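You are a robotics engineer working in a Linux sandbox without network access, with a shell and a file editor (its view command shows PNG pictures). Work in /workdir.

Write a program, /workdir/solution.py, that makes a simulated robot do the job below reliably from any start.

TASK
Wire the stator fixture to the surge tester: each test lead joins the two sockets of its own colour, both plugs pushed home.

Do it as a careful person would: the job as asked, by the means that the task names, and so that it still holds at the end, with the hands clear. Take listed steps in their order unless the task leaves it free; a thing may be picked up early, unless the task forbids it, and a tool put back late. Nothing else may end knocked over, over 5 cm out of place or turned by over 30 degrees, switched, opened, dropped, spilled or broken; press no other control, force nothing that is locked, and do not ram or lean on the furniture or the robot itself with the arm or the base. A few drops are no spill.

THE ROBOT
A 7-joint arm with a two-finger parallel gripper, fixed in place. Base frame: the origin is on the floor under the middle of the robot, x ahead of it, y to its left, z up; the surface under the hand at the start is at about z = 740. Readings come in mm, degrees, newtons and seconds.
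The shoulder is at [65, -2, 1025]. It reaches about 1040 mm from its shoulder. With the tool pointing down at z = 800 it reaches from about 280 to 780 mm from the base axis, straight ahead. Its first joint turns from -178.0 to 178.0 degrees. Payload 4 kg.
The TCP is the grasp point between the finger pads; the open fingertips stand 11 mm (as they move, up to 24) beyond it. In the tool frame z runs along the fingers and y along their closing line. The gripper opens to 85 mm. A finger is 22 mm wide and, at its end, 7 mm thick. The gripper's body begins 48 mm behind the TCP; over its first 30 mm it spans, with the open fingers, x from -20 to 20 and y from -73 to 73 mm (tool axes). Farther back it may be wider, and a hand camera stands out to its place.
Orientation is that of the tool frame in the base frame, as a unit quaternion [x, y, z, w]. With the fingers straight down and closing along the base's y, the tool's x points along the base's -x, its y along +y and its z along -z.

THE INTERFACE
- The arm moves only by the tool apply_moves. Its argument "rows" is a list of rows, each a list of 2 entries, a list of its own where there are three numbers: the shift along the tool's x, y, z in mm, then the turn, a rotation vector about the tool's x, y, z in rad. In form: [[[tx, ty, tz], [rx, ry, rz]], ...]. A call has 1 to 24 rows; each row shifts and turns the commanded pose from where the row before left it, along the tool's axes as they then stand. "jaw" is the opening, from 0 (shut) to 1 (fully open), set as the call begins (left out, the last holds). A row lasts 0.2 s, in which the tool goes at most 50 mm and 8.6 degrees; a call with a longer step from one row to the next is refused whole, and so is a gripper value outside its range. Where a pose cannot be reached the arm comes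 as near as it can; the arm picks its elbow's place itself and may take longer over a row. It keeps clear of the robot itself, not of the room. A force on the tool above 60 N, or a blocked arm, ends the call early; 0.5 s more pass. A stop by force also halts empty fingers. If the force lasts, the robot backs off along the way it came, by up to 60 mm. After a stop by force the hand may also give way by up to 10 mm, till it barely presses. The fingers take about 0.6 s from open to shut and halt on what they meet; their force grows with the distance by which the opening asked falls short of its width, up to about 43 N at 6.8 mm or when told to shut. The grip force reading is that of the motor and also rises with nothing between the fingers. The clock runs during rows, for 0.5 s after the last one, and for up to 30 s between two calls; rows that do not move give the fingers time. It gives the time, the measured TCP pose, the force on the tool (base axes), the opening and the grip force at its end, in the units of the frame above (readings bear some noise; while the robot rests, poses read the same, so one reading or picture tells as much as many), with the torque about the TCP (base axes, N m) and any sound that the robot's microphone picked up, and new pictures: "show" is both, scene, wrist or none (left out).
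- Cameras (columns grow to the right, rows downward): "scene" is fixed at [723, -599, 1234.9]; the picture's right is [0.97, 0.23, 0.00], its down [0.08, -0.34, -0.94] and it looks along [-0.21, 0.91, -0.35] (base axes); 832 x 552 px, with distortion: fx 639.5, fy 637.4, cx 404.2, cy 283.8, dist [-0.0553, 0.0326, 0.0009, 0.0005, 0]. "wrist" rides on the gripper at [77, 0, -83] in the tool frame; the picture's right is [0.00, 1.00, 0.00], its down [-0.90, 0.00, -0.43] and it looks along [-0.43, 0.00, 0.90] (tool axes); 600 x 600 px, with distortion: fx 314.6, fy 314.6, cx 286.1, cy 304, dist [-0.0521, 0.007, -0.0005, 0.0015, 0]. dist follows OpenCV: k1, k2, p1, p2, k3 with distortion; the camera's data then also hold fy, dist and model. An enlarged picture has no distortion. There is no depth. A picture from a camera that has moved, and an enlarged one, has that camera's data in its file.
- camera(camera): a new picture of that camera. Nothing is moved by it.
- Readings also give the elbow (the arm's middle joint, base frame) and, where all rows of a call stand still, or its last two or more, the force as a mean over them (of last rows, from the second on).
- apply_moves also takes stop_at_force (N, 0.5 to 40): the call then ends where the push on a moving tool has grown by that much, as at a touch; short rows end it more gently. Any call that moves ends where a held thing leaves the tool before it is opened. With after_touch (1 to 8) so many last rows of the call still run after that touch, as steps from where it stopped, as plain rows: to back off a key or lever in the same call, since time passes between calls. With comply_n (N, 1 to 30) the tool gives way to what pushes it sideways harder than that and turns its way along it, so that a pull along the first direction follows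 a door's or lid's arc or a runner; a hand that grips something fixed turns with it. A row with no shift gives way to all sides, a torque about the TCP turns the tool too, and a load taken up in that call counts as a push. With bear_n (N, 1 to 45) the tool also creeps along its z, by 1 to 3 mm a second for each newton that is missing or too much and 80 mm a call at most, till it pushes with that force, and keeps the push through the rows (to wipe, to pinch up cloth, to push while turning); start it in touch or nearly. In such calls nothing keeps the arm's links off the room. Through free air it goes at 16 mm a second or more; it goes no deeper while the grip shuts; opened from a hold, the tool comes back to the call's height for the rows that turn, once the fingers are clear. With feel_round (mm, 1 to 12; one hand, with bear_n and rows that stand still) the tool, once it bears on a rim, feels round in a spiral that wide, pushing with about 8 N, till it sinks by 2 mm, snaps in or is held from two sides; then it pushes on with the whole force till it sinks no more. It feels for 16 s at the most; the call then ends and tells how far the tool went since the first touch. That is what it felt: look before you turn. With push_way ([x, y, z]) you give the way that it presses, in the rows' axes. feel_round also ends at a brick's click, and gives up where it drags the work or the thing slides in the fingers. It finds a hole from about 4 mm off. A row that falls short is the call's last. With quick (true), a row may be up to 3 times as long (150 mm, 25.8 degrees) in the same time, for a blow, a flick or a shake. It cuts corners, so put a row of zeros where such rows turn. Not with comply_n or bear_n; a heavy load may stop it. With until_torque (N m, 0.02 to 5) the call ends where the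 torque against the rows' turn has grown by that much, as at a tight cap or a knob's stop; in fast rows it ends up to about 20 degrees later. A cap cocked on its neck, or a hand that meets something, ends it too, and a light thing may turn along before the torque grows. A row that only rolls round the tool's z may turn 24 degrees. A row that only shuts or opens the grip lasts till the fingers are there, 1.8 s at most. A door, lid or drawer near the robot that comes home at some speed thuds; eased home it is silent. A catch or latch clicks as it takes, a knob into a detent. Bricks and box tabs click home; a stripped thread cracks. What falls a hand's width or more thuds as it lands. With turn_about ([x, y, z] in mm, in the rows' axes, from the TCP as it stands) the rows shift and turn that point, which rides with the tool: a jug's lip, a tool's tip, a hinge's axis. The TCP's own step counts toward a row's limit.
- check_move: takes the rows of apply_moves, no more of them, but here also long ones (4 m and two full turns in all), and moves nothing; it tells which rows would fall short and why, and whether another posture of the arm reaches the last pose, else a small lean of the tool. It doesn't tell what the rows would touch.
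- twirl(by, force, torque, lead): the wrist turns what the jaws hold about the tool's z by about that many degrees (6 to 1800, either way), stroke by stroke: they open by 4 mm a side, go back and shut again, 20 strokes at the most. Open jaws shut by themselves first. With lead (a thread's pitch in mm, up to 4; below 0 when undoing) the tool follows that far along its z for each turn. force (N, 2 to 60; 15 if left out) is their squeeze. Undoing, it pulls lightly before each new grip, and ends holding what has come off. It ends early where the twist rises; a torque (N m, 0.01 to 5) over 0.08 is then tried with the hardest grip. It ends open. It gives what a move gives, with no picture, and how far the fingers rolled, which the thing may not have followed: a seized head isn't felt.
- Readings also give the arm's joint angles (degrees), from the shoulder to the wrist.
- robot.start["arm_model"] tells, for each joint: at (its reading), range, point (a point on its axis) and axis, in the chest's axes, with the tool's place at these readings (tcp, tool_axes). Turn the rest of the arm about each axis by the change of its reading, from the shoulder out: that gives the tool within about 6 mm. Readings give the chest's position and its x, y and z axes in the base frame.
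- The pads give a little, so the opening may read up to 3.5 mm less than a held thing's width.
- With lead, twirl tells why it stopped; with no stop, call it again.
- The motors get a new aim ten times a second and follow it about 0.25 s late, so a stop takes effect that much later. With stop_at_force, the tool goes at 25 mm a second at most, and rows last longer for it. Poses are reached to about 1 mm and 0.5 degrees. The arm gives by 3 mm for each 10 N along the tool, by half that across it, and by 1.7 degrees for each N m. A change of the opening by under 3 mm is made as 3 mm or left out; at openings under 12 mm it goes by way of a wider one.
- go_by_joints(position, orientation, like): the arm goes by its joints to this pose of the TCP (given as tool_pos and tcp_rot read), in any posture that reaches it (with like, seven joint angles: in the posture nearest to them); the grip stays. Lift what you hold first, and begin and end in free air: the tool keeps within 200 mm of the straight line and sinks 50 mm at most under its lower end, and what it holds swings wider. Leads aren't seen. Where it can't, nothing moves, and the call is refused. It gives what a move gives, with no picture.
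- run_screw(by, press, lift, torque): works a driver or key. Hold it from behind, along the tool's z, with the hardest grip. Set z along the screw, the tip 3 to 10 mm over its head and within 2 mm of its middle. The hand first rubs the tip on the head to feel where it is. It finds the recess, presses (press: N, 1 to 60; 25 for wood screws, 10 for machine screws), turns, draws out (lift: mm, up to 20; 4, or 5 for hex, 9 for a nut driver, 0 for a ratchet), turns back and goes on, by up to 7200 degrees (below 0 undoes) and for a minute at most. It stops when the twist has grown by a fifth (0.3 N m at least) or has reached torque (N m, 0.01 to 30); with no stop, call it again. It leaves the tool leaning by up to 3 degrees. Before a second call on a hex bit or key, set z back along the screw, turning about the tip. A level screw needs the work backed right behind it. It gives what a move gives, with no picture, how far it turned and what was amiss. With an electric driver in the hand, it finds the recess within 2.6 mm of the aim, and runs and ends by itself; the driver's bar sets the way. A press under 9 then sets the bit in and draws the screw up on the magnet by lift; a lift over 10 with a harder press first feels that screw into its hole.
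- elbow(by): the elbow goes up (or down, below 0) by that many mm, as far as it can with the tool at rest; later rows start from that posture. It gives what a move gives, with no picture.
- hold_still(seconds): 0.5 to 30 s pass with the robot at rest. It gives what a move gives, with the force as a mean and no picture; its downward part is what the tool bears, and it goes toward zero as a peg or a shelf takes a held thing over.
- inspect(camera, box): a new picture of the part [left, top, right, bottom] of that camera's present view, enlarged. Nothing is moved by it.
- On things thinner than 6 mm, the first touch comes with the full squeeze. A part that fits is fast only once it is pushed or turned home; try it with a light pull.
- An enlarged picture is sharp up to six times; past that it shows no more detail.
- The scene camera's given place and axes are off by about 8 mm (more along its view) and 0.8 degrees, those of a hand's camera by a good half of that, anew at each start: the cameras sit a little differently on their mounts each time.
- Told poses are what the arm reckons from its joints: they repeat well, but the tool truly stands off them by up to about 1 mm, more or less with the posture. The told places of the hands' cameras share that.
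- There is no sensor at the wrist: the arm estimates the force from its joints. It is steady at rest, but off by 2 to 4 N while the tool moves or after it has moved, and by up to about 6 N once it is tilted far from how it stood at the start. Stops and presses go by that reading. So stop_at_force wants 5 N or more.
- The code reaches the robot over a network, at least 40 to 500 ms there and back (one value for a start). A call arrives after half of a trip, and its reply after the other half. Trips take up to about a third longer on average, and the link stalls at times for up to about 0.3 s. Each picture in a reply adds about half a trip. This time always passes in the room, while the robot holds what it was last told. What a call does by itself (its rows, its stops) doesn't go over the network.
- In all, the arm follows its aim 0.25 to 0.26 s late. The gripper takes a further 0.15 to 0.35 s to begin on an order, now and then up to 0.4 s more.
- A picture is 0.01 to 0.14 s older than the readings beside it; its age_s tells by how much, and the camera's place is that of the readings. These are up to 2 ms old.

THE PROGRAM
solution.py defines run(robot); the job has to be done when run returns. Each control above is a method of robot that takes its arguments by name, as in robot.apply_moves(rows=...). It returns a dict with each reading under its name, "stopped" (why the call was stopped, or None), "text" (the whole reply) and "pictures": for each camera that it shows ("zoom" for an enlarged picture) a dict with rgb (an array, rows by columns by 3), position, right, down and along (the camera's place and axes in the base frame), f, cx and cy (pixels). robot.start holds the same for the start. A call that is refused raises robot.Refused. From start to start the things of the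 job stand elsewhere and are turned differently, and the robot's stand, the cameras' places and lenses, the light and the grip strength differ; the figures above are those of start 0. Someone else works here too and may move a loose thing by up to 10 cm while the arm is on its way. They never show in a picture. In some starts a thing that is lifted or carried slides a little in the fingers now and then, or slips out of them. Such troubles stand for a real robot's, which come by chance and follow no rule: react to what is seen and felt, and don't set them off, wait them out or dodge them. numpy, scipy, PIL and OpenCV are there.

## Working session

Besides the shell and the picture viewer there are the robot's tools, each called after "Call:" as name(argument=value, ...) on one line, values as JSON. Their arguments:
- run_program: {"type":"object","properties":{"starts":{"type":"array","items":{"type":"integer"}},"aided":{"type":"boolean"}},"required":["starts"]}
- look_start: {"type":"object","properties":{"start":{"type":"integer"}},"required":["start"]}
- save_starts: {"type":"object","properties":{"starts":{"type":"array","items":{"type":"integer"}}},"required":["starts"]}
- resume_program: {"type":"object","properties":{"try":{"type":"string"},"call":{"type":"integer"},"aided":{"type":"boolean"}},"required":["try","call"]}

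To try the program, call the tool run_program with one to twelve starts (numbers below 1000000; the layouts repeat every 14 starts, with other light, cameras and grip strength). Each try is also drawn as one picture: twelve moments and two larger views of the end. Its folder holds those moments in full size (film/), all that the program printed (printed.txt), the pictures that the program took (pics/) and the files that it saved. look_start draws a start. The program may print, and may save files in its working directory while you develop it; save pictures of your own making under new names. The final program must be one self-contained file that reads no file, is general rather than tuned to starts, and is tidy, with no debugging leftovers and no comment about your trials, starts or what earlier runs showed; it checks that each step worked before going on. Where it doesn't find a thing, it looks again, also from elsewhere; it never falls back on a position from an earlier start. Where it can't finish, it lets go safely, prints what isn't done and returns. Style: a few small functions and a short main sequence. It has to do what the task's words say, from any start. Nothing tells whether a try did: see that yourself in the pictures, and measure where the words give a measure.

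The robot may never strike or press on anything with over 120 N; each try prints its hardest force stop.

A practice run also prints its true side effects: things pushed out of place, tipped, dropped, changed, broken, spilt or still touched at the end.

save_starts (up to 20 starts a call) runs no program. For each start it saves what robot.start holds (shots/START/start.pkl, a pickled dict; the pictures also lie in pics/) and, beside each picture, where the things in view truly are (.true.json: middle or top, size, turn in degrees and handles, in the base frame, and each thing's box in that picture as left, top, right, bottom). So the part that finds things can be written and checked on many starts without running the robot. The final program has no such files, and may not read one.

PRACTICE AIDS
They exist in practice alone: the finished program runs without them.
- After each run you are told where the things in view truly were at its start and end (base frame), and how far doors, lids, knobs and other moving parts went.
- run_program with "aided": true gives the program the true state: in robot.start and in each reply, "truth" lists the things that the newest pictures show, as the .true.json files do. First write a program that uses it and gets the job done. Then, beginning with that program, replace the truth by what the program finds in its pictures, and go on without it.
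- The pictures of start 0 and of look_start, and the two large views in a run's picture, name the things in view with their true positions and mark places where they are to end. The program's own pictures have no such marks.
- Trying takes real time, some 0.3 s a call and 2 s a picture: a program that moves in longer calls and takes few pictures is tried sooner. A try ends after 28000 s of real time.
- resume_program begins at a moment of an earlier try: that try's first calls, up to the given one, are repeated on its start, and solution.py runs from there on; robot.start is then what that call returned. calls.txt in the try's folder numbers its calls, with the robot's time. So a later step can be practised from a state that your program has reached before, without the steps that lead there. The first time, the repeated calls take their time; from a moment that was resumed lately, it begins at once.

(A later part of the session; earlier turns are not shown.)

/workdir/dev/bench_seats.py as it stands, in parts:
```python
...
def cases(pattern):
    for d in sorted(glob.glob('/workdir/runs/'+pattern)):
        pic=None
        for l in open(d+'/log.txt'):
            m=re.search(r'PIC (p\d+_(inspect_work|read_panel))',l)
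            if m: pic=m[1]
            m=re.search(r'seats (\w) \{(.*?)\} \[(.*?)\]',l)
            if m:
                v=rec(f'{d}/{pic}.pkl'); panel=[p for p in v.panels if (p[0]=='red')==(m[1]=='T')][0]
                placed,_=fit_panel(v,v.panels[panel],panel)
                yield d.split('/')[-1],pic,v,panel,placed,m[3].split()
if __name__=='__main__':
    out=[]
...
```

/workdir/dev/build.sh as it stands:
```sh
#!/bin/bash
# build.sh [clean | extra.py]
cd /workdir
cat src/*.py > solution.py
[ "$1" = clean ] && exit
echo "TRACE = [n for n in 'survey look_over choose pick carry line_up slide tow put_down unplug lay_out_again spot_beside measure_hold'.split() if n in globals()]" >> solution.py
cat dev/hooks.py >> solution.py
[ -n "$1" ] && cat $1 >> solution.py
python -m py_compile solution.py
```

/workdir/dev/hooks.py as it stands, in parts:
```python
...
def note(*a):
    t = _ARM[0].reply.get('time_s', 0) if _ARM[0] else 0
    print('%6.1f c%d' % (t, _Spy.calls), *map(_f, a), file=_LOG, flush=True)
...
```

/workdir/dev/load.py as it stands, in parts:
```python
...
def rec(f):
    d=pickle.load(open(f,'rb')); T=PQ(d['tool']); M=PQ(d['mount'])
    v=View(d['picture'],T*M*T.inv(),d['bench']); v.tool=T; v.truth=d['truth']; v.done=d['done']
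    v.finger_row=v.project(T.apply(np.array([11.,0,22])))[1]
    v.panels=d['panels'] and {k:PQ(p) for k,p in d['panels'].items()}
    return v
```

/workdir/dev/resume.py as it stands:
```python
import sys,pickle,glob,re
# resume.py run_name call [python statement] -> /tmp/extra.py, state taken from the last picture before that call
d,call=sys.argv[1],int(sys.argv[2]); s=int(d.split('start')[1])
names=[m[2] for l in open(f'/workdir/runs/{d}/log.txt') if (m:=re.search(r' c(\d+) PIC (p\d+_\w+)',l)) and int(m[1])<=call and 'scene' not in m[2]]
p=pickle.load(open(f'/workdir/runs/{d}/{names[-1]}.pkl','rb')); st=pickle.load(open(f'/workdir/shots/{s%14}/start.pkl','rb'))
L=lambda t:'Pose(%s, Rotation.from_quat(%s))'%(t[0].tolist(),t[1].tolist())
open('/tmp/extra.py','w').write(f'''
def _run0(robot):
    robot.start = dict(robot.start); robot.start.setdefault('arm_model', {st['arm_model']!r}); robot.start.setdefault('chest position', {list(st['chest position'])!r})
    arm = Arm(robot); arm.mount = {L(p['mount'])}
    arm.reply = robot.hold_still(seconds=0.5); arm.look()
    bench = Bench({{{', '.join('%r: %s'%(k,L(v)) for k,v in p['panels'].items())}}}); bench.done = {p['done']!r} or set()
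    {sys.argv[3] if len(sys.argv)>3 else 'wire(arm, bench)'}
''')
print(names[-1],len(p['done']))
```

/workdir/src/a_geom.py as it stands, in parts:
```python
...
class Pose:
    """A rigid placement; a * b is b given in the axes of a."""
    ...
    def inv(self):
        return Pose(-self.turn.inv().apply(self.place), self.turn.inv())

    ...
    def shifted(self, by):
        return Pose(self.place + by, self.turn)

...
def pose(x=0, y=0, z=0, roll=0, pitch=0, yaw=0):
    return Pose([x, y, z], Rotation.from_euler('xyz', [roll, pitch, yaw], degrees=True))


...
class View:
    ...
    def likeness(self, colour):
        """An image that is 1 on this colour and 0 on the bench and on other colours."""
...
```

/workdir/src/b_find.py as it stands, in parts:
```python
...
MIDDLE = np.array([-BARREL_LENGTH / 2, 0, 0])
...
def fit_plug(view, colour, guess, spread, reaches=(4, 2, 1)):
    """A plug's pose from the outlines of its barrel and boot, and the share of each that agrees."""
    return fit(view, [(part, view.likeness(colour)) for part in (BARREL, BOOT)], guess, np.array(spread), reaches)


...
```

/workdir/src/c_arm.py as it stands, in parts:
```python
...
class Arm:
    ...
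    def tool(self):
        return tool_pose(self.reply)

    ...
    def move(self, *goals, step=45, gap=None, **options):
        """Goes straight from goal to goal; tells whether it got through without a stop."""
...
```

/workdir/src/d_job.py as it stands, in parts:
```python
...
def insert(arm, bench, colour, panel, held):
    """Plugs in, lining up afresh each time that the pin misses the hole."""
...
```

View /workdir/v/m.png

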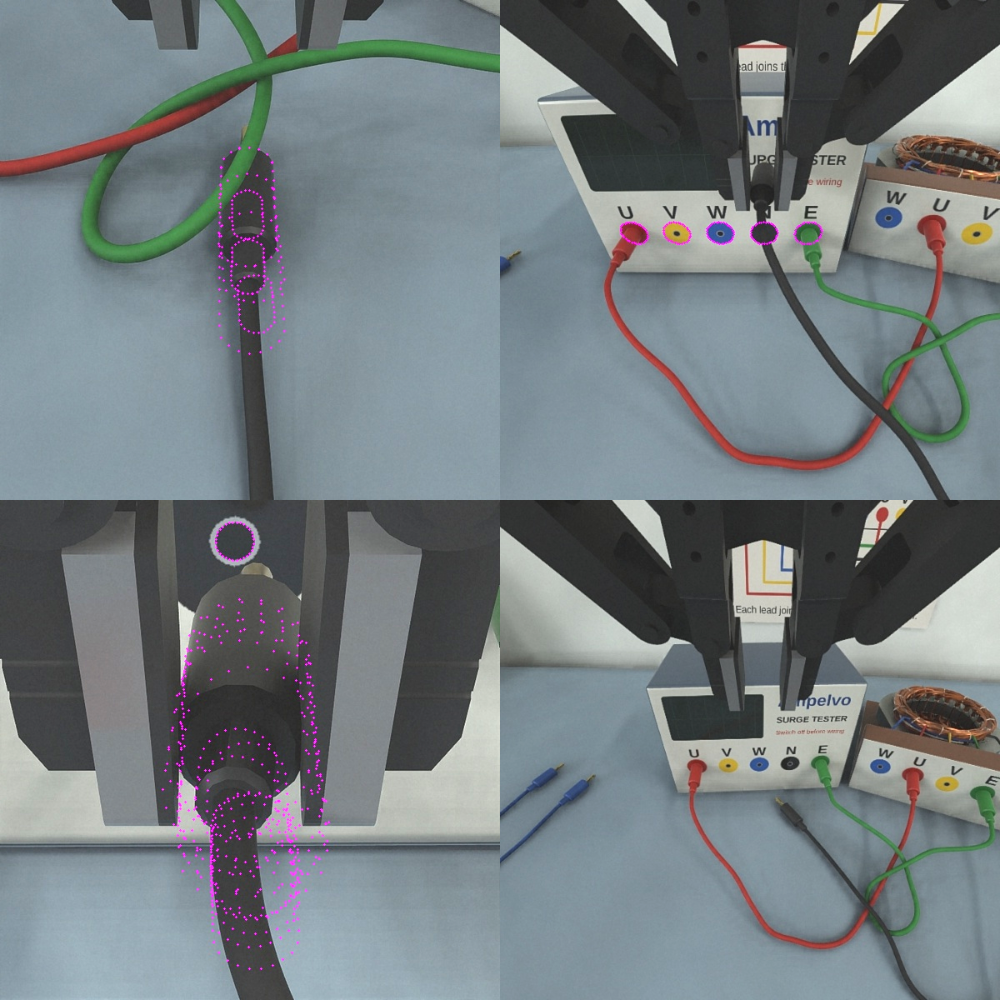

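```bash
cd /workdir && cat > dev/holds.py <<'E'
import sys,re,glob
rows=[]
for d in sys.argv[1:]:
    L=open(d+'/log.txt').read().split('\n'); sh=[]
    for l in L:
        if ' PIC ' in l: sh=[]; pic=l.split()[-1]
        elif '  fit <' in l: sh.append(eval(l[l.rindex('['):]))
        elif ' measure_hold ' in l and '->' in l:
            c=l.split()[3]; P=re.findall(r'<([^>]*)>',l); f=lambda s:[float(x) for x in s.replace('|',' ').split()]
            b=max(sh,key=sum); rows.append((c,d,pic,sum(b),b,f(P[1]),f(P[2]),len(sh)))
import numpy as np
for c in 'red green black blue yellow'.split():
    s=np.array([r[3] for r in rows if r[0]==c]); print(c,len(s),np.round(np.percentile(s,[0,5,25,50,95]),2))
for r in rows:
    if r[3]<0.9 or abs(r[5][0]-r[6][0])>2.5 or abs(r[5][2]-r[6][2])>2.5 or abs(r[5][4]-r[6][4])>6: print(r[0],r[1][5:],r[2],r[4],np.round(np.array(r[6])-r[5],1)[[0,2,4]])
E
python dev/holds.py runs/022_start* runs/024_start* runs/028_start*
```

```text
red 73 [0.81 0.85 0.9  0.95 1.06]
green 87 [0.77 0.84 0.9  0.94 1.02]
black 79 [0.5  0.76 0.88 0.96 1.27]
blue 71 [0.78 0.84 0.92 0.98 1.06]
yellow 69 [0.83 0.85 0.89 0.94 1.04]
red 022_start100 p013_line_up [0.52, 0.33] [ 0.8 -1.4 -0.4]
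red 022_start101 p013_line_up [0.5, 0.38] [ 1.6 -1.6 -0.8]
green 022_start101 p017_line_up [0.48, 0.38] [ 0.3 -1.3 -0.7]
green 022_start101 p023_line_up [0.48, 0.38] [-1.3  0.5  0.9]
blue 022_start101 p035_line_up [0.44, 0.4] [-0.7 -0.4  1.6]
yellow 022_start101 p047_line_up [0.5, 0.35] [ 0.2 -0.1  1.1]
green 022_start102 p033_line_up [0.5, 0.35] [-0.5  0.1  0.2]
yellow 022_start102 p041_line_up [0.5, 0.38] [-0.3 -0.1  3.1]
red 022_start103 p019_line_up [0.54, 0.29] [-0.3  0.9 -4.2]
black 022_start103 p034_line_up [0.44, 0.44] [-1.6  1.2  0.8]
yellow 022_start103 p050_line_up [0.52, 0.33] [-0.2  0.8 -0.4]
black 022_start104 p031_line_up [0.46, 0.52] [-4.   2.8 -0.1]
green 022_start104 p044_line_up [0.48, 0.35] [-3.4  1.3  0.9]
green 022_start104 p048_line_up [0.52, 0.33] [ 0.3  0.7 -0.9]
blue 022_start104 p052_line_up [0.44, 0.4] [-1.1  1.6 -1.6]
blue 022_start104 p067_line_up [0.4, 0.38] [-3.   0.4 -0.5]
blue 022_start104 p071_line_up [0.4, 0.44] [-1.9  2.  -1.4]
yellow 022_start104 p079_line_up [0.58, 0.31] [ 0.2  0.5 -1. ]
red 022_start105 p019_line_up [0.5, 0.31] [-0.8 -0.2 -0.2]
black 022_start105 p023_line_up [0.4, 0.4] [ 0.2  0.3 -1. ]
black 022_start105 p027_line_up [0.33, 0.38] [ 1.4 -2.  -0.9]
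green 022_start105 p035_line_up [0.52, 0.35] [ 0.2 -0.7  2.6]
yellow 022_start105 p043_line_up [0.52, 0.33] [-0.7 -0.1 -1. ]
red 022_start106 p017_line_up [0.54, 0.35] [ 1.  -0.1  0.6]
green 022_start106 p021_line_up [0.48, 0.42] [-0.9  0.3  0.9]
green 022_start106 p025_line_up [0.5, 0.35] [-1.8  0.9  0.7]
black 022_start106 p033_line_up [0.42, 0.5] [-6.7  1.7 -1.5]
black 022_start106 p066_line_up [0.4, 0.67] [-3.7  3.6  1.2]
red 022_start108 p013_line_up [0.52, 0.35] [ 1.2 -1.5 -0.8]
red 022_start108 p017_line_up [0.5, 0.38] [-1.4  1.3  0.7]
black 022_start108 p021_line_up [0.44, 0.58] [-1.5 -1.1  8.9]
black 022_start108 p042_line_up [0.4, 0.4] [ 0.4 -2.4  1.6]
black 022_start108 p046_line_up [0.38, 0.5] [-0.8  0.4  0.8]
green 022_start108 p064_line_up [0.52, 0.35] [0.  0.  1.5]
yellow 022_start108 p072_line_up [0.48, 0.4] [0.1 0.6 0.8]
blue 022_start108 p080_line_up [0.44, 0.4] [0.1 0.3 1.1]
red 022_start109 p011_line_up [0.54, 0.33] [-0.7  0.4 -0.3]
yellow 022_start111 p062_line_up [0.54, 0.35] [ 0.3 -0.9 -0.5]
red 022_start98 p017_line_up [0.56, 0.33] [-1.1 -0.1 -0.3]
red 022_start99 p024_line_up [0.56, 0.33] [-0.8 -0.1 -0.1]
yellow 022_start99 p044_line_up [0.52, 0.35] [-2.5  1.3 -0.1]
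red 024_start201 p019_line_up [0.52, 0.33] [ 1.6 -1.7 -0.4]
black 024_start201 p023_line_up [0.4, 0.42] [-0.9  0.5  1.3]
black 024_start201 p033_line_up [0.42, 0.4] [ 1.5 -1.8  2.3]
green 024_start201 p041_line_up [0.48, 0.38] [ 0.8 -0.6  1. ]
black 024_start202 p025_line_up [0.4, 0.44] [-2.7  2.6  1.2]
green 024_start202 p039_line_up [0.5, 0.33] [0.  0.1 0. ]
red 024_start203 p013_line_up [0.52, 0.33] [-0.2  0.4  0.1]
black 024_start203 p021_line_up [0.44, 0.38] [-0.3 -0.2 -0.5]
yellow 024_start203 p037_line_up [0.52, 0.33] [ 0.1  0.3 -0.4]
green 024_start204 p025_line_up [0.48, 0.33] [-2.7  2.7  0. ]
black 024_start204 p029_line_up [0.44, 0.46] [-2.6  2.3  0.2]
black 024_start204 p042_line_up [0.21, 0.42] [-2.3 -1.1  0.7]
blue 024_start204 p054_line_up [0.56, 0.33] [-2.7  2.2  0. ]
yellow 024_start204 p062_line_up [0.52, 0.35] [-1.4  2.   0. ]
red 024_start205 p015_line_up [0.52, 0.33] [-2.4  0.9  0.7]
black 024_start205 p019_line_up [0.4, 0.46] [-1.4 -0.1 -0.8]
black 024_start205 p023_line_up [0.44, 0.44] [-2.1  2.5  0.6]
green 024_start205 p034_line_up [0.44, 0.33] [-1.2  0.1 -0.8]
green 024_start205 p040_line_up [0.46, 0.4] [-2.5  1.7  2. ]
yellow 024_start205 p052_line_up [0.5, 0.35] [-1.6  1.4  0.7]
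blue 024_start205 p056_line_up [0.42, 0.44] [-0.5  0.4 -0.2]
red 024_start206 p017_line_up [0.54, 0.35] [ 0.2 -0.8 -0.6]
black 024_start206 p025_line_up [0.12, 0.56] [ -3.8   5.8 -10.1]
black 024_start206 p026_line_up [0.4, 0.54] [-5.8 -2.  12.5]
green 024_start206 p030_line_up [0.52, 0.33] [-0.4 -0.2  1.2]
yellow 024_start206 p055_line_up [0.52, 0.35] [-0.5  0.3  0.3]
blue 024_start206 p063_line_up [0.5, 0.35] [-0.7  2.1  0.9]
red 024_start208 p009_line_up [0.48, 0.38] [-1.2  2.2  0.3]
black 024_start208 p021_line_up [0.42, 0.38] [-2.4  2.7 -0.2]
green 024_start208 p025_line_up [0.48, 0.42] [-0.3  1.3 -0.7]
green 024_start208 p029_line_up [0.52, 0.33] [-2.   1.7 -1.1]
yellow 024_start208 p033_line_up [0.5, 0.35] [-1.9  1.9  0.4]
yellow 024_start208 p037_line_up [0.5, 0.33] [-0.5  2.   0.1]
blue 024_start208 p046_line_up [0.6, 0.33] [-2.6  2.3 -0.5]
black 024_start209 p017_line_up [0.38, 0.38] [-1.2  0.6 -0.3]
green 024_start209 p047_line_up [0.48, 0.4] [-1.1 -0.2  0.2]
green 024_start209 p051_line_up [0.54, 0.33] [-0.1  0.8  0.9]
blue 024_start209 p059_line_up [0.52, 0.33] [-0.1  1.3  1.2]
yellow 024_start209 p067_line_up [0.54, 0.33] [-0.7 -0.7 -0.1]
green 024_start210 p035_line_up [0.44, 0.4] [-2.6  2.9 -4.2]
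blue 024_start210 p043_line_up [0.46, 0.54] [-2.6  2.8  1.1]
black 024_start211 p025_line_up [0.4, 0.44] [-2.3  0.8  1.5]
black 028_start300 p025_line_up [0.42, 0.42] [-3.1  1.5  0.8]
blue 028_start300 p049_line_up [0.46, 0.42] [-1.2  1.2  1. ]
blue 028_start300 p085_line_up [0.5, 0.42] [-2.9  1.3  1.3]
red 028_start301 p013_line_up [0.52, 0.35] [ 0.3 -1.  -0.2]
yellow 028_start301 p037_line_up [0.52, 0.35] [-1.8  0.5  2.1]
black 028_start302 p036_line_up [0.12, 0.38] [ -3.3   4.6 -11.9]
black 028_start302 p050_line_up [0.42, 0.46] [-0.5  1.   1.3]
yellow 028_start302 p072_line_up [0.56, 0.33] [-1.3 -0.3  1. ]
black 028_start303 p023_line_up [0.4, 0.48] [-2.   2.2  0.9]
green 028_start303 p034_line_up [0.48, 0.48] [-2.6  1.6  2.6]
yellow 028_start303 p046_line_up [0.54, 0.33] [ 1.6 -1.6 -0.2]
red 028_start304 p017_line_up [0.52, 0.35] [-0.8 -0.6  0. ]
black 028_start304 p039_line_up [0.38, 0.44] [-3.   2.3  1.9]
black 028_start305 p029_line_up [0.5, 0.54] [-2.   2.6  1.7]
yellow 028_start306 p037_line_up [0.48, 0.4] [-1.1  0.8 -0.2]
blue 028_start306 p046_line_up [0.54, 0.35] [0.6 0.3 0.1]
black 028_start307 p017_line_up [0.38, 0.42] [ 0.7 -0.9 -1.2]
green 028_start307 p041_line_up [0.44, 0.4] [-2.   0.9  1.3]
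yellow 028_start307 p061_line_up [0.52, 0.33] [-1.1  0.5  1.3]
black 028_start310 p025_line_up [0.4, 0.4] [-1.   1.4  1.1]
yellow 028_start310 p041_line_up [0.54, 0.35] [ 0.7 -0.5  0.5]
green 028_start312 p040_line_up [0.5, 0.38] [ 1.4 -0.8 -0.5]
black 028_start321 p017_line_up [0.52, 0.52] [-0.4 -0.8  6.4]
red 028_start321 p025_line_up [0.52, 0.33] [ 0.  -0.2 -0.1]
green 028_start326 p035_line_up [0.46, 0.38] [-3.3  1.9  2.5]
blue 028_start326 p055_line_up [0.46, 0.4] [-1.3  0.7  0.8]
```

```bash
cd /workdir && cat dev/load.py; cat > /tmp/t.py <<'E'
import sys; sys.path.insert(0,'/workdir/dev')
from load import *
E
python /tmp/t.py
```

```text
import pickle,sys,glob
for f in sorted(glob.glob('/workdir/src/*.py')): exec(open(f).read())
S=[0,1,2,3,4,5,6,8,9,10,11,12]
MOUNT={s:Pose(*v) for s,v in pickle.load(open('/workdir/dev/mounts.pkl','rb')).items()}
def scans(s):
    out=[]
    for f in sorted(glob.glob(f'/workdir/runs/010_start{s}/scan*.pkl')):
        p=pickle.load(open(f,'rb')); T=tool_pose(p)
        if out and np.linalg.norm(out[-1].tool.place-T.place)<3: continue
        v=View(p,T*MOUNT[s].inv()*T.inv()); v.tool=T
        try: v.truth=pickle.load(open(f[:-3]+'truth','rb'))
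        except Exception:
            import json; v.truth=eval(open(f[:-3]+'truth').read())
        out.append(v)
    return out
def draw(v,bodies,box=None,k=3,img=None):
    I=(np.exp(v.level)-8).clip(0,255)[...,::-1].astype(np.uint8) if img is None else cv2.cvtColor((img*255).clip(0,255).astype(np.uint8),cv2.COLOR_GRAY2BGR)
    I=cv2.resize(I,None,fx=k,fy=k,interpolation=cv2.INTER_CUBIC); U=[]
    for P,b in bodies:
        pt,_=outline(v,P,b,32); u=v.project(P.apply(pt))*k+(k-1)/2; U.append(u)
        for q in u: cv2.circle(I,tuple(np.round(q).astype(int).tolist()),0 if k>1 else 1,(255,0,255),-1)
    if box is None: return I
    c=np.concatenate(U).mean(0).round().astype(int); return cv2.getRectSubPix(I,box,(float(c[0]),float(c[1])))
def PQ(t): return Pose(t[0],Rotation.from_quat(t[1]))
def rec(f):
    d=pickle.load(open(f,'rb')); T=PQ(d['tool']); M=PQ(d['mount'])
    v=View(d['picture'],T*M*T.inv(),d['bench']); v.tool=T; v.truth=d['truth']; v.done=d['done']
    v.finger_row=v.project(T.apply(np.array([11.,0,22])))[1]
    v.panels=d['panels'] and {k:PQ(p) for k,p in d['panels'].items()}
    return v
```

```bash
cd /workdir && cat > /tmp/t.py <<'E'
import sys; sys.path.insert(0,'/workdir/dev')
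from load import *
t=[]
for d,n in [('028_start302',36),('024_start206',25),('024_start206',26),('024_start204',42),('028_start302',50)]:
    v=rec(f'/workdir/runs/{d}/p{n:03d}_line_up.pkl')
    im=(np.exp(v.level)-8)[...,::-1]; im=np.clip(im*1.6,0,255).astype(np.uint8)
    lk=cv2.cvtColor((v.likeness('black')*255).astype(np.uint8),cv2.COLOR_GRAY2BGR)
    t.append(np.vstack([cv2.resize(x[::-1,::-1],(300,300)) for x in (im,lk)]))
    print(v.bench, v.level.shape)
cv2.imwrite('/workdir/v/m.png',np.hstack(t))
E
python /tmp/t.py
```

```text
[4.779783  4.896098  4.9517374] (600, 600, 3)
[4.7694263 4.861298  4.89229  ] (600, 600, 3)
[4.7694263 4.861298  4.89229  ] (600, 600, 3)
[4.8271675 4.9522967 5.018775 ] (600, 600, 3)
[4.878198  4.9918694 5.0440655] (600, 600, 3)
```

View /workdir/v/m.png

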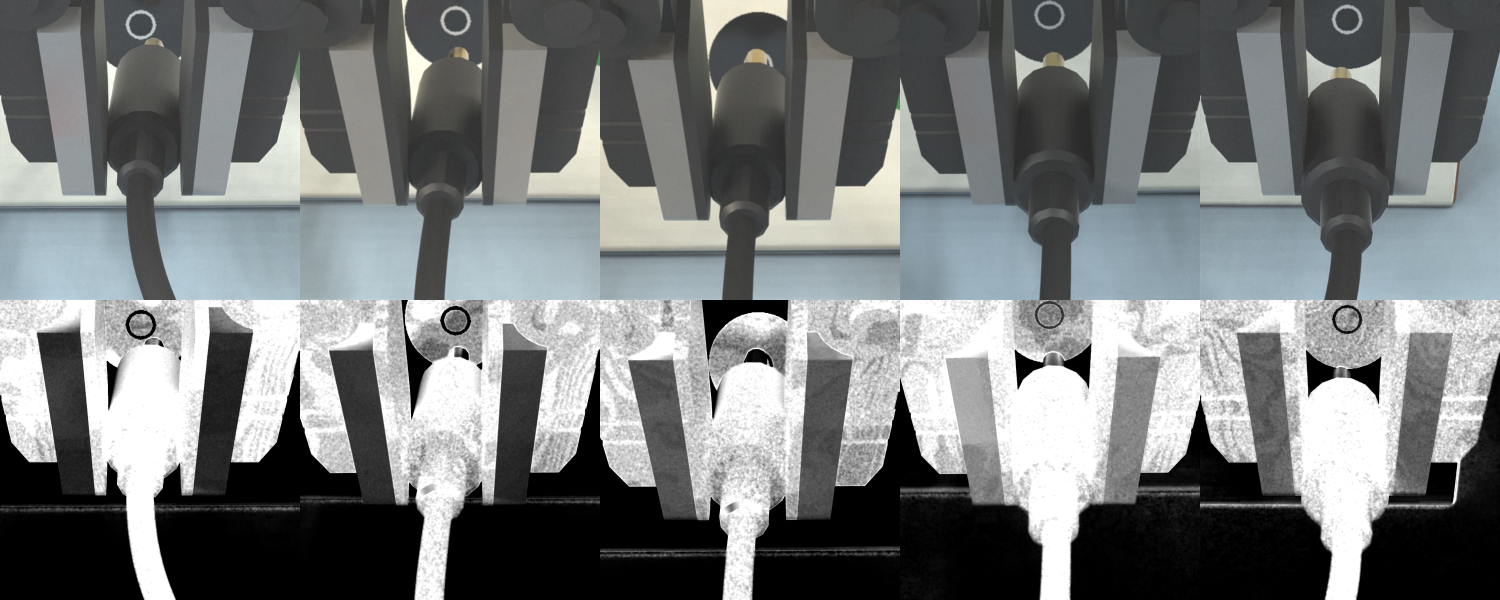

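```bash
cd /workdir && cat > dev/bench_holds.py <<'E'
import sys,re; sys.path.insert(0,'/workdir/dev')
from load import *
from multiprocessing import Pool
f=lambda s:[float(x) for x in s.replace('|',' ').split()]
jobs=[]
for d in sorted(glob.glob('/workdir/runs/02[248]_start*')):
    for l in open(d+'/log.txt'):
        if ' PIC ' in l: pic=l.split()[-1]
        elif ' measure_hold ' in l and '->' in l:
            P=re.findall(r'<([^>]*)>',l); jobs.append((d,pic,l.split()[3],f(P[1]),f(P[2])))
def one(j):
    d,pic,c,h0,h1=j; v=rec(f'{d}/{pic}.pkl'); held=pose(*h0); tool=v.tool
    centred=tool*Pose(held.place*[1,0,1],held.turn); out=[]
    for x,pitch in product((0,-5,5,-10,10),(0,-10,10)):
        guess=centred*pose(*MIDDLE)*pose(x=x,pitch=pitch)*pose(*-MIDDLE)
        p,s=fit_plug(v,c,guess,[2,0.5,1.5,0.01,3,0.7],(4,2,1,0.5)); r=centred.inv()*p
        out.append((x,pitch,*s,*r.place,r.turn.as_euler('xyz',degrees=True)[1]))
    return np.array(out)
if __name__=='__main__':
    R=Pool(6).map(one,jobs); pickle.dump((jobs,R),open('/tmp/holds.pkl','wb'))
    for j,r in zip(jobs,R):
        s=r[:,2]+r[:,3]; a=s[:9].argmax(); b=s.argmax()
        if np.abs(r[a,4:]-r[b,4:]).max()>1.5 or s[b]<0.75: print(j[2],j[0][-12:],j[1],np.round(r[a],2).tolist(),np.round(r[b],2).tolist())
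E
OMP_NUM_THREADS=1 timeout 560 python dev/bench_holds.py
```

```text
green 022_start101 p017_line_up [-5.0, 0.0, 0.48, 0.38, -0.81, 0.92, 1.04, 0.72] [10.0, 0.0, 0.46, 0.46, 3.1, 0.84, -0.67, -1.93]
yellow 022_start103 p050_line_up [0.0, 0.0, 0.52, 0.33, 0.48, -0.24, -0.62, 0.34] [10.0, 0.0, 0.52, 0.35, 3.93, -0.3, -2.01, -1.88]
red 022_start105 p019_line_up [-5.0, 0.0, 0.5, 0.33, -0.35, 0.24, 0.85, 0.75] [10.0, 0.0, 0.52, 0.31, 5.02, 0.16, -1.19, -2.33]
black 022_start105 p023_line_up [5.0, 0.0, 0.38, 0.42, 1.45, 0.28, -0.93, -0.13] [10.0, 0.0, 0.38, 0.44, 4.73, 0.3, -2.13, -2.21]
black 022_start105 p027_line_up [-5.0, 0.0, 0.33, 0.38, -2.09, 0.03, 1.25, 0.93] [10.0, 0.0, 0.4, 0.35, 5.93, -0.03, -1.67, -4.23]
blue 022_start105 p053_line_up [0.0, 0.0, 0.48, 0.46, 0.9, 0.22, -0.13, -0.4] [10.0, 0.0, 0.5, 0.46, 2.85, 0.2, -0.88, -1.64]
green 022_start106 p021_line_up [5.0, 0.0, 0.48, 0.42, 0.96, -0.76, 0.11, -0.87] [10.0, 0.0, 0.52, 0.42, 3.43, -0.82, -0.88, -2.48]
black 022_start106 p033_line_up [5.0, 0.0, 0.42, 0.48, 6.82, -0.16, 1.27, 1.52] [10.0, 0.0, 0.54, 0.54, 8.99, -0.26, 0.49, 0.08]
yellow 022_start106 p055_line_up [0.0, 0.0, 0.5, 0.44, -0.09, -1.02, -0.04, -0.27] [10.0, 0.0, 0.52, 0.46, 2.36, -1.03, -1.04, -1.77]
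black /022_start98 p021_line_up [0.0, 0.0, 0.54, 0.69, 1.02, 0.06, -0.27, 0.1] [10.0, 0.0, 0.58, 0.67, 4.88, 0.09, -1.8, -1.06]
green /022_start98 p029_line_up [0.0, 0.0, 0.48, 0.5, 1.42, 0.09, 0.57, -0.39] [10.0, 0.0, 0.5, 0.56, 4.92, 0.08, -0.76, -2.47]
green /022_start98 p042_line_up [0.0, 0.0, 0.52, 0.44, 2.59, -0.27, -0.46, 2.45] [10.0, 0.0, 0.54, 0.46, 5.27, -0.27, -1.56, 0.93]
black /022_start99 p028_line_up [0.0, 0.0, 0.52, 0.54, 0.47, -0.1, -0.06, -0.56] [10.0, 0.0, 0.44, 0.65, 5.25, -0.14, -1.99, -3.45]
yellow 024_start200 p037_line_up [0.0, 0.0, 0.54, 0.4, 0.41, -0.76, 0.19, -0.13] [10.0, 0.0, 0.52, 0.46, 3.05, -0.82, -0.84, -1.79]
red 024_start202 p017_line_up [5.0, 0.0, 0.67, 0.33, 1.08, -0.13, -0.51, -0.81] [10.0, 0.0, 0.67, 0.35, 2.72, -0.08, -1.12, -1.84]
green 024_start202 p029_line_up [5.0, 0.0, 0.54, 0.4, 1.02, -0.04, -0.31, -1.0] [10.0, 0.0, 0.54, 0.42, 2.86, -0.01, -1.01, -2.08]
yellow 024_start202 p063_line_up [5.0, 10.0, 0.54, 0.5, 2.14, 0.2, 0.16, -0.83] [10.0, 0.0, 0.56, 0.5, 3.96, 0.25, -0.49, -2.02]
yellow 024_start202 p067_line_up [5.0, 0.0, 0.56, 0.42, 1.36, -0.31, -0.28, -0.24] [10.0, 0.0, 0.58, 0.42, 3.43, -0.26, -1.06, -1.45]
green 024_start203 p025_line_up [5.0, 0.0, 0.48, 0.42, 1.86, -0.77, -0.12, -0.99] [10.0, 0.0, 0.5, 0.44, 3.85, -0.8, -0.89, -2.17]
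black 024_start204 p042_line_up [0.0, 0.0, 0.21, 0.44, 1.64, -1.18, 1.57, -0.22] [0.0, 0.0, 0.21, 0.44, 1.64, -1.18, 1.57, -0.22]
black 024_start205 p019_line_up [0.0, 0.0, 0.4, 0.46, 1.23, 0.33, 0.63, 0.85] [10.0, 0.0, 0.42, 0.48, 5.77, 0.32, -1.09, -1.83]
green 024_start205 p034_line_up [0.0, 0.0, 0.44, 0.33, 1.15, 0.2, 0.42, 0.84] [10.0, 0.0, 0.5, 0.38, 5.91, 0.12, -1.37, -1.82]
green 024_start205 p040_line_up [5.0, 0.0, 0.46, 0.4, 3.0, 0.17, -0.45, -1.99] [10.0, 0.0, 0.5, 0.42, 6.37, 0.1, -1.76, -3.76]
yellow 024_start205 p048_line_up [5.0, 0.0, 0.52, 0.4, 2.33, 0.15, -0.21, -0.64] [10.0, 0.0, 0.54, 0.4, 5.11, 0.11, -1.26, -2.35]
black 024_start206 p025_line_up [0.0, 10.0, 0.1, 0.58, 1.28, -0.53, -2.67, 12.9] [0.0, 10.0, 0.1, 0.58, 1.28, -0.53, -2.67, 12.9]
green 024_start206 p030_line_up [0.0, 0.0, 0.52, 0.33, 0.26, -0.7, 0.35, -1.16] [10.0, 0.0, 0.5, 0.38, 2.13, -0.66, -0.41, -2.46]
green 024_start206 p047_line_up [-5.0, 0.0, 0.48, 0.5, 0.2, -0.49, 0.56, 0.16] [10.0, 0.0, 0.5, 0.52, 4.63, -0.46, -1.23, -2.7]
black 024_start208 p021_line_up [5.0, 10.0, 0.44, 0.38, 2.89, -0.72, -1.33, 0.74] [10.0, 0.0, 0.44, 0.4, 5.15, -0.63, -2.23, -0.95]
yellow 024_start208 p033_line_up [5.0, 0.0, 0.5, 0.35, 2.42, -0.69, -0.83, -0.35] [10.0, 0.0, 0.52, 0.38, 6.08, -0.52, -2.32, -2.54]
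blue 024_start208 p046_line_up [0.0, 0.0, 0.58, 0.33, 1.89, -0.06, -0.4, 1.32] [10.0, 0.0, 0.6, 0.38, 6.32, 0.02, -2.22, -1.32]
black 024_start209 p013_line_up [0.0, 0.0, 0.38, 0.52, 1.23, 0.78, 0.11, -0.93] [10.0, 0.0, 0.42, 0.52, 3.53, 0.73, -0.78, -2.31]
red 024_start209 p021_line_up [0.0, 0.0, 0.58, 0.38, -0.45, 0.66, 0.42, 0.19] [10.0, 0.0, 0.58, 0.4, 3.42, 0.62, -1.08, -2.48]
green 024_start210 p035_line_up [5.0, 0.0, 0.46, 0.4, 3.62, -0.52, -1.51, 4.15] [10.0, 0.0, 0.48, 0.4, 5.73, -0.5, -2.41, 3.0]
green 024_start211 p035_line_up [0.0, 0.0, 0.52, 0.38, 1.04, 0.68, -0.01, 0.07] [10.0, 0.0, 0.52, 0.4, 3.59, 0.62, -1.1, -1.37]
green 024_start211 p039_line_up [5.0, 0.0, 0.5, 0.42, 1.74, 0.75, 0.67, -1.57] [10.0, 0.0, 0.52, 0.42, 3.77, 0.68, -0.2, -2.8]
green 028_start300 p029_line_up [5.0, 0.0, 0.52, 0.42, 1.19, -1.04, 0.25, -1.37] [10.0, 0.0, 0.5, 0.46, 2.83, -1.01, -0.42, -2.43]
black 028_start301 p021_line_up [5.0, 0.0, 0.44, 0.46, 2.12, 0.18, -0.72, -1.69] [10.0, 0.0, 0.44, 0.48, 4.75, 0.14, -1.79, -3.13]
green 028_start302 p021_line_up [5.0, 0.0, 0.52, 0.46, 1.72, 0.25, 0.06, -1.12] [10.0, 0.0, 0.52, 0.48, 3.29, 0.23, -0.55, -2.05]
black 028_start302 p036_line_up [5.0, -10.0, 0.19, 0.31, 4.62, -0.5, 2.24, -8.46] [10.0, 10.0, 0.15, 0.38, 10.81, 0.03, -3.91, 8.86]
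black 028_start302 p046_line_up [0.0, -10.0, 0.5, 0.52, 1.72, 0.53, 0.5, -5.01] [10.0, -10.0, 0.52, 0.52, 3.97, 0.51, -0.35, -6.44]
green 028_start303 p027_line_up [-5.0, 0.0, 0.46, 0.48, -0.79, 0.33, 0.68, -0.0] [10.0, 0.0, 0.5, 0.54, 3.43, 0.36, -0.81, -2.38]
green 028_start303 p034_line_up [5.0, 0.0, 0.48, 0.48, 2.96, 0.48, -0.33, -2.5] [10.0, 0.0, 0.52, 0.48, 4.65, 0.48, -0.92, -3.52]
yellow 028_start303 p042_line_up [-5.0, 0.0, 0.48, 0.44, -1.26, 0.17, 0.47, 0.27] [10.0, 0.0, 0.5, 0.46, 3.94, 0.23, -1.35, -2.89]
blue 028_start303 p050_line_up [5.0, 0.0, 0.44, 0.58, 2.93, 0.47, -0.23, -1.3] [10.0, 0.0, 0.46, 0.58, 4.82, 0.48, -0.87, -2.35]
green 028_start304 p047_line_up [0.0, 0.0, 0.48, 0.44, 0.47, 0.71, 0.86, -0.6] [10.0, 0.0, 0.5, 0.44, 3.85, 0.57, -0.53, -2.71]
black 028_start307 p017_line_up [-5.0, 0.0, 0.38, 0.42, -1.0, -0.14, 0.49, 1.21] [10.0, 0.0, 0.42, 0.44, 5.91, -0.06, -2.19, -2.82]
green 028_start307 p041_line_up [0.0, 0.0, 0.44, 0.4, 2.11, -0.27, 0.05, -1.26] [10.0, 0.0, 0.48, 0.44, 5.07, -0.27, -1.09, -2.99]
green 028_start307 p045_line_up [-5.0, 0.0, 0.48, 0.46, -0.42, -0.04, 0.98, -0.07] [10.0, 0.0, 0.5, 0.48, 4.84, -0.06, -1.04, -3.22]
yellow 028_start307 p061_line_up [-5.0, 0.0, 0.52, 0.33, -1.07, -0.45, 0.91, 0.04] [10.0, 0.0, 0.52, 0.35, 5.53, -0.39, -1.62, -3.67]
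black 028_start310 p025_line_up [5.0, 0.0, 0.4, 0.4, 1.55, 0.3, -0.84, -1.08] [10.0, 0.0, 0.44, 0.38, 5.68, 0.2, -2.52, -3.67]
blue 028_start310 p045_line_up [-5.0, 0.0, 0.44, 0.54, 0.02, 0.56, 0.39, -0.0] [10.0, 0.0, 0.5, 0.56, 4.32, 0.45, -1.39, -2.78]
yellow 028_start312 p044_line_up [0.0, 0.0, 0.6, 0.48, 0.57, 0.57, 0.4, -0.0] [10.0, 0.0, 0.58, 0.54, 3.87, 0.57, -0.89, -2.36]
blue 028_start312 p056_line_up [5.0, 0.0, 0.5, 0.52, 2.23, 0.73, -0.1, -1.11] [10.0, 0.0, 0.52, 0.52, 4.51, 0.69, -0.98, -2.82]
green 028_start321 p043_line_up [5.0, -10.0, 0.5, 0.54, 3.17, -0.95, -0.33, -1.93] [10.0, 0.0, 0.52, 0.54, 5.08, -0.99, -1.06, -3.29]
black 028_start326 p025_line_up [5.0, 0.0, 0.52, 0.58, 3.54, 0.09, -0.93, -0.67] [10.0, 0.0, 0.56, 0.6, 5.6, 0.13, -1.73, -1.73]
yellow 028_start326 p043_line_up [5.0, 0.0, 0.56, 0.4, 2.03, -0.03, -0.59, -0.83] [10.0, 0.0, 0.58, 0.4, 4.54, 0.09, -1.51, -2.23]
yellow 028_start326 p047_line_up [0.0, 0.0, 0.52, 0.44, 0.06, -0.04, -0.06, 0.13] [10.0, 0.0, 0.52, 0.48, 4.0, 0.07, -1.52, -2.24]
```

```bash
cd /workdir && awk '$1>712 && $1<745' runs/028_start303/log.txt | grep -v "fit <\|PIC\|travel\|look_over" | cut -c1-170; grep seats runs/028_start303/log.txt | tail -2;  echo 307; grep "seats\|slide" runs/028_start307/log.txt | tail -9 | cut -c1-170; echo 321; grep "seats\|slide" runs/028_start321/log.txt | tail -6 | cut -c1-170
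```

```text
 712.4 c410 push <-1.0 0.1 -1.2|-2.0 0.3 -0.1> [3.21, 0.43, -1.7] None 12.90
 713.5 c411 push <-0.9 0.0 -2.1|2.1 3.5 -0.2> [4.01, 0.31, 1.0] None 12.90
 714.7 c412 push <0.2 -0.0 -1.7|-2.1 -0.0 0.0> [5.69, -0.43, -0.0] None 12.90
 715.8 c413 push <0.2 -0.1 -1.9|1.9 3.0 -0.2> [8.58, -0.99, 0.8] None 12.90
 717.0 c414 push <0.8 -0.0 -1.8|-2.2 0.2 -0.0> [10.71, -4.04, 1.8] None 12.90
 718.1 c415 push <3.1 0.0 -2.6|2.2 3.1 -0.3> [9.05, -2.2, 2.1] None 12.90
 719.2 c416 slide  <557.5 -84.3 787.8|0.0 -0.0 1.3> <-16.4 0.5 31.2|-179.7 -23.7 179.9> 1.50 -> [False 3.10 9.05] J 
 733.5 c424 seats T {red:0.50 yellow:-0.50 blue:1.50 black:0.50 green:1.00} [red yellow green black]
 737.7 c428 seats F {blue:None red:1.00 yellow:-0.50 green:0.50 black:-0.50} [yellow green black red]
 743.1 c431   elbow None -51.40 [67.50 32.40 91.40 122.20 -62.70 70.70 -68.20]
 816.5 c467 seats T {red:0.50 yellow:-0.50 blue:1.50 black:0.50 green:1.00} [red blue yellow green black]
 820.7 c471 seats F {blue:0.00 red:0.50 yellow:-0.50 green:0.50 black:-1.00} [yellow green black blue red]
307
 818.6 c388 slide  <543.4 402.6 787.6|16.0 -0.0 42.0> <-15.0 -0.0 30.6|179.9 -24.0 -180.0> 1.50 -> [True 2.85 4.92] J 
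 904.8 c429 slide  <591.5 348.2 787.6|-0.0 -0.0 42.5> <-16.6 -0.1 27.8|179.9 -14.0 179.8> 1.50 -> [True 2.48 8.77] J 
 999.4 c467 slide  <356.7 502.2 788.3|-0.0 -0.0 44.6> <-15.0 -0.5 30.0|179.8 -23.9 -179.8> 1.50 -> [True 2.70 5.38] J 
1011.8 c473 seats T {red:-0.50 yellow:0.00 blue:0.50 black:11.00 green:0.00} [yellow red black green blue]
1042.0 c490 slide  <407.3 450.6 788.0|-0.0 -0.0 44.7> <-14.7 0.1 29.7|180.0 -25.2 -179.8> 1.50 -> [False -10.41 14.71] J 
1054.0 c496 seats T {red:0.00 yellow:0.00 blue:0.00 black:9.50 green:0.00} [yellow red green black blue]
1082.0 c512 slide  <406.9 450.4 788.3|-0.0 -0.0 44.6> <-13.9 0.0 29.9|179.8 -24.8 179.9> 1.50 -> [False -9.27 12.38] J 
1093.8 c518 seats T {red:0.00 yellow:0.00 blue:0.00 black:0.50 green:0.00} [yellow red green black blue]
1099.8 c522 seats F {blue:-1.00 red:0.00 yellow:0.50 green:0.00 black:0.50} [yellow red green black blue]
321
 363.2 c205 slide  <433.1 424.4 788.0|0.0 -0.0 44.9> <-15.2 -1.2 30.5|-179.9 -24.8 180.0> 1.50 -> [True 3.48 8.91] J 
 409.5 c233 slide  <434.5 424.6 787.6|0.0 -0.0 45.2> <-14.0 0.1 29.5|179.9 -24.6 179.7> -3 -> [False -23.54 -0.50] J 
 484.8 c260 slide  <434.7 424.8 787.8|0.0 -0.0 45.4> <-16.1 -1.2 30.0|179.6 -23.0 -179.7> 1.50 -> [False 3.13 5.87] J 
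 498.3 c268 seats F {blue:None red:1.50 yellow:None green:None black:0.50} [black red]
 503.1 c272 seats T {red:0.00 yellow:None blue:None black:-0.50 green:2.00} [black red]
 585.6 c308 slide  <616.2 321.3 788.2|-0.0 -0.0 42.0> <-15.9 -0.9 30.3|179.8 -23.6 179.9> 1.50 -> [True 1.91 7.50] J 
```

```bash
cd /workdir && grep "PIC.*read_panel" runs/028_start307/log.txt | tail -4; python - <<'E'
import cv2,numpy as np,glob,pickle
fs=sorted(glob.glob('runs/028_start307/p*_read_panel.pkl'))[-4:-1]+[sorted(glob.glob('runs/028_start303/p*_read_panel.pkl'))[-2]]
t=[]
for f in fs:
    im=pickle.load(open(f,'rb'))['picture']['rgb'][::-1,::-1,::-1].astype(float); im=np.clip(im*(150/max(60,np.percentile(im,70))),0,255).astype(np.uint8)
    t.append(im[180:480]); print(f)
cv2.imwrite('v/m.png',np.vstack([np.hstack(t[:2]),np.hstack(t[2:])]))
E
python dev/resume.py 028_start303 415 "probe_run(arm, bench)"; cat >> /tmp/extra.py <<'E'
def probe_run(arm, bench):
    for i in range(4):
        arm.move(arm.tool.shifted(np.array([1.0, 0.02, 0]))); note('STATE', arm.tool, arm.force)
E
dev/build.sh /tmp/extra.py
```

```text
1011.8 c473 PIC p063_read_panel
1054.0 c496 PIC p066_read_panel
1093.8 c518 PIC p069_read_panel
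1099.8 c522 PIC p071_read_panel
runs/028_start307/p063_read_panel.pkl
runs/028_start307/p066_read_panel.pkl
runs/028_start307/p069_read_panel.pkl
runs/028_start303/p060_read_panel.pkl
p050_line_up 8
```

View /workdir/v/m.png

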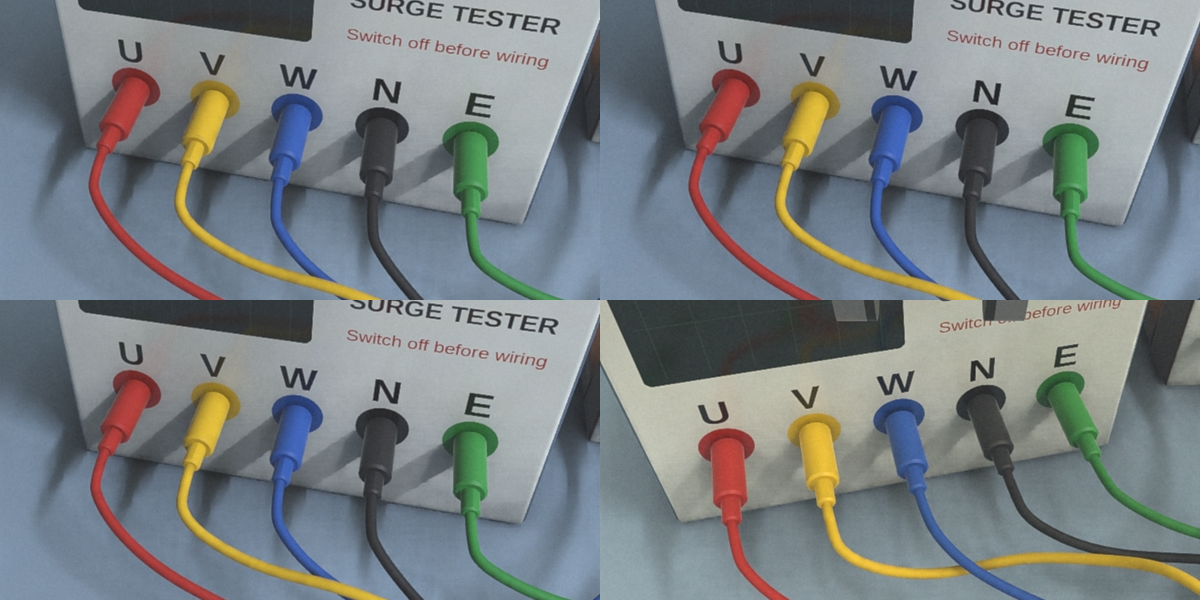

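Call:
resume_program(try="028_start303", call=415, aided=true)

```text
start 303: the program ran to its end; ended at 724 s after 6 calls; force stops 0; side effects: test lead blue fixture plug is still touched; picture: runs/029_start303/film.png
truly, at the start (base frame, mm): blue test lead middle [387.0, 186.0, 743.0]; blue test plug middle [501.0, 216.0, 746.0], turned -90.0 degrees; blue test plug middle [501.0, 156.0, 746.0], turned -90.0 degrees; green test lead middle [373.0, -34.0, 743.0]; green test plug middle [470.0, 32.0, 746.0], turned -70.0 degrees; green test plug middle [490.0, -24.0, 746.0], turned -70.0 degrees; red test lead middle [328.0, -58.0, 744.0]; red test plug middle [444.0, -73.0, 747.0], turned -112.0 degrees; red test plug middle [420.0, -135.0, 746.0], turned -115.0 degrees; black test lead middle [368.0, -354.0, 743.0]; black test plug middle [486.0, -357.0, 746.0], turned -107.0 degrees; black test plug middle [469.0, -415.0, 746.0], turned -107.0 degrees; yellow test lead middle [356.0, -463.0, 743.0]; yellow test plug middle [471.0, -489.0, 746.0], turned -118.0 degrees; yellow test plug middle [444.0, -542.0, 746.0], turned -118.0 degrees
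truly, at the end (base frame, mm): blue test lead middle [421.0, -11.0, 755.0]; blue test plug middle [473.0, 139.0, 747.0], turned -34.0 degrees; blue test plug middle [546.0, -85.0, 788.0], turned -89.0 degrees; green test lead middle [471.0, -260.0, 778.0]; green test plug middle [546.0, -157.0, 788.0], turned -88.0 degrees; green test plug middle [559.0, -364.0, 788.0], turned 80.0 degrees; red test lead middle [474.0, -153.0, 767.0]; red test plug middle [544.0, -13.0, 788.0], turned -88.0 degrees; red test plug middle [571.0, -293.0, 788.0], turned -100.0 degrees; black test lead middle [478.0, -258.0, 771.0]; black test plug middle [554.0, -399.0, 788.0], turned -100.0 degrees; black test plug middle [547.0, -121.0, 788.0], turned -88.0 degrees; yellow test lead middle [480.0, -188.0, 788.0]; yellow test plug middle [566.0, -328.0, 788.0], turned -100.0 degrees; yellow test plug middle [545.0, -49.0, 788.0], turned -88.0 degrees; surge tester middle [617.0, -83.0, 815.0], turned -89.0 degrees
END done 8 sim 723.7 real 15
```

```bash
cd /workdir && cat runs/029_start303/log.txt | cut -c1-200; grep -h "slide.*1.50 -> \[" runs/02[248]_start*/log.txt | sed 's/.*-> \[//; s/\] J//' | python -c "
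import sys,numpy as np
R=[l.split() for l in sys.stdin]
T=np.array([[float(a),float(b)] for s,a,b in R if s=='True']); print(len(T),np.percentile(T,[0,5,25,50,75,95,100],axis=0).T.round(1))
print([r for r in R if r[0]!='True'])"
```

```text
 719.4 c2 PIC p001__run0
 719.4 c3   HEARD snap
 720.8 c3 STATE <536.1 -85.6 809.3|178.0 20.7 180.0> [-9.3, 4.2, -1.0]
 721.8 c4 STATE <536.1 -85.6 809.3|178.0 20.7 180.0> [-9.4, 4.1, -1.0]
 722.7 c5 STATE <536.1 -85.6 809.3|178.0 20.6 179.9> [-12.9, 4.3, 0.3]
 723.7 c6 STATE <536.2 -85.7 809.3|177.9 20.5 180.0> [-14.8, 5.2, 1.0]
372 [[-2.2 -0.   1.   2.   3.   4.   5. ]
 [ 3.4  6.3  7.4  8.4  9.7 11.5 14.8]]
[['False', '2.71', '15.49'], ['False', '-2.28', '19.69'], ['False', '-4.42', '19.37'], ['False', '-5.82', '19.02'], ['False', '-5.11', '20.65'], ['False', '-6.35', '20.01'], ['False', '2.65', '11.11'], ['False', '-3.58', '19.66'], ['False', '-17.09', '12.94'], ['False', '-1.11', '19.23'], ['False', '3.18', '0.92'], ['False', '3.10', '9.05'], ['False', '-10.41', '14.71'], ['False', '-9.27', '12.38'], ['False', '3.13', '5.87']]
```

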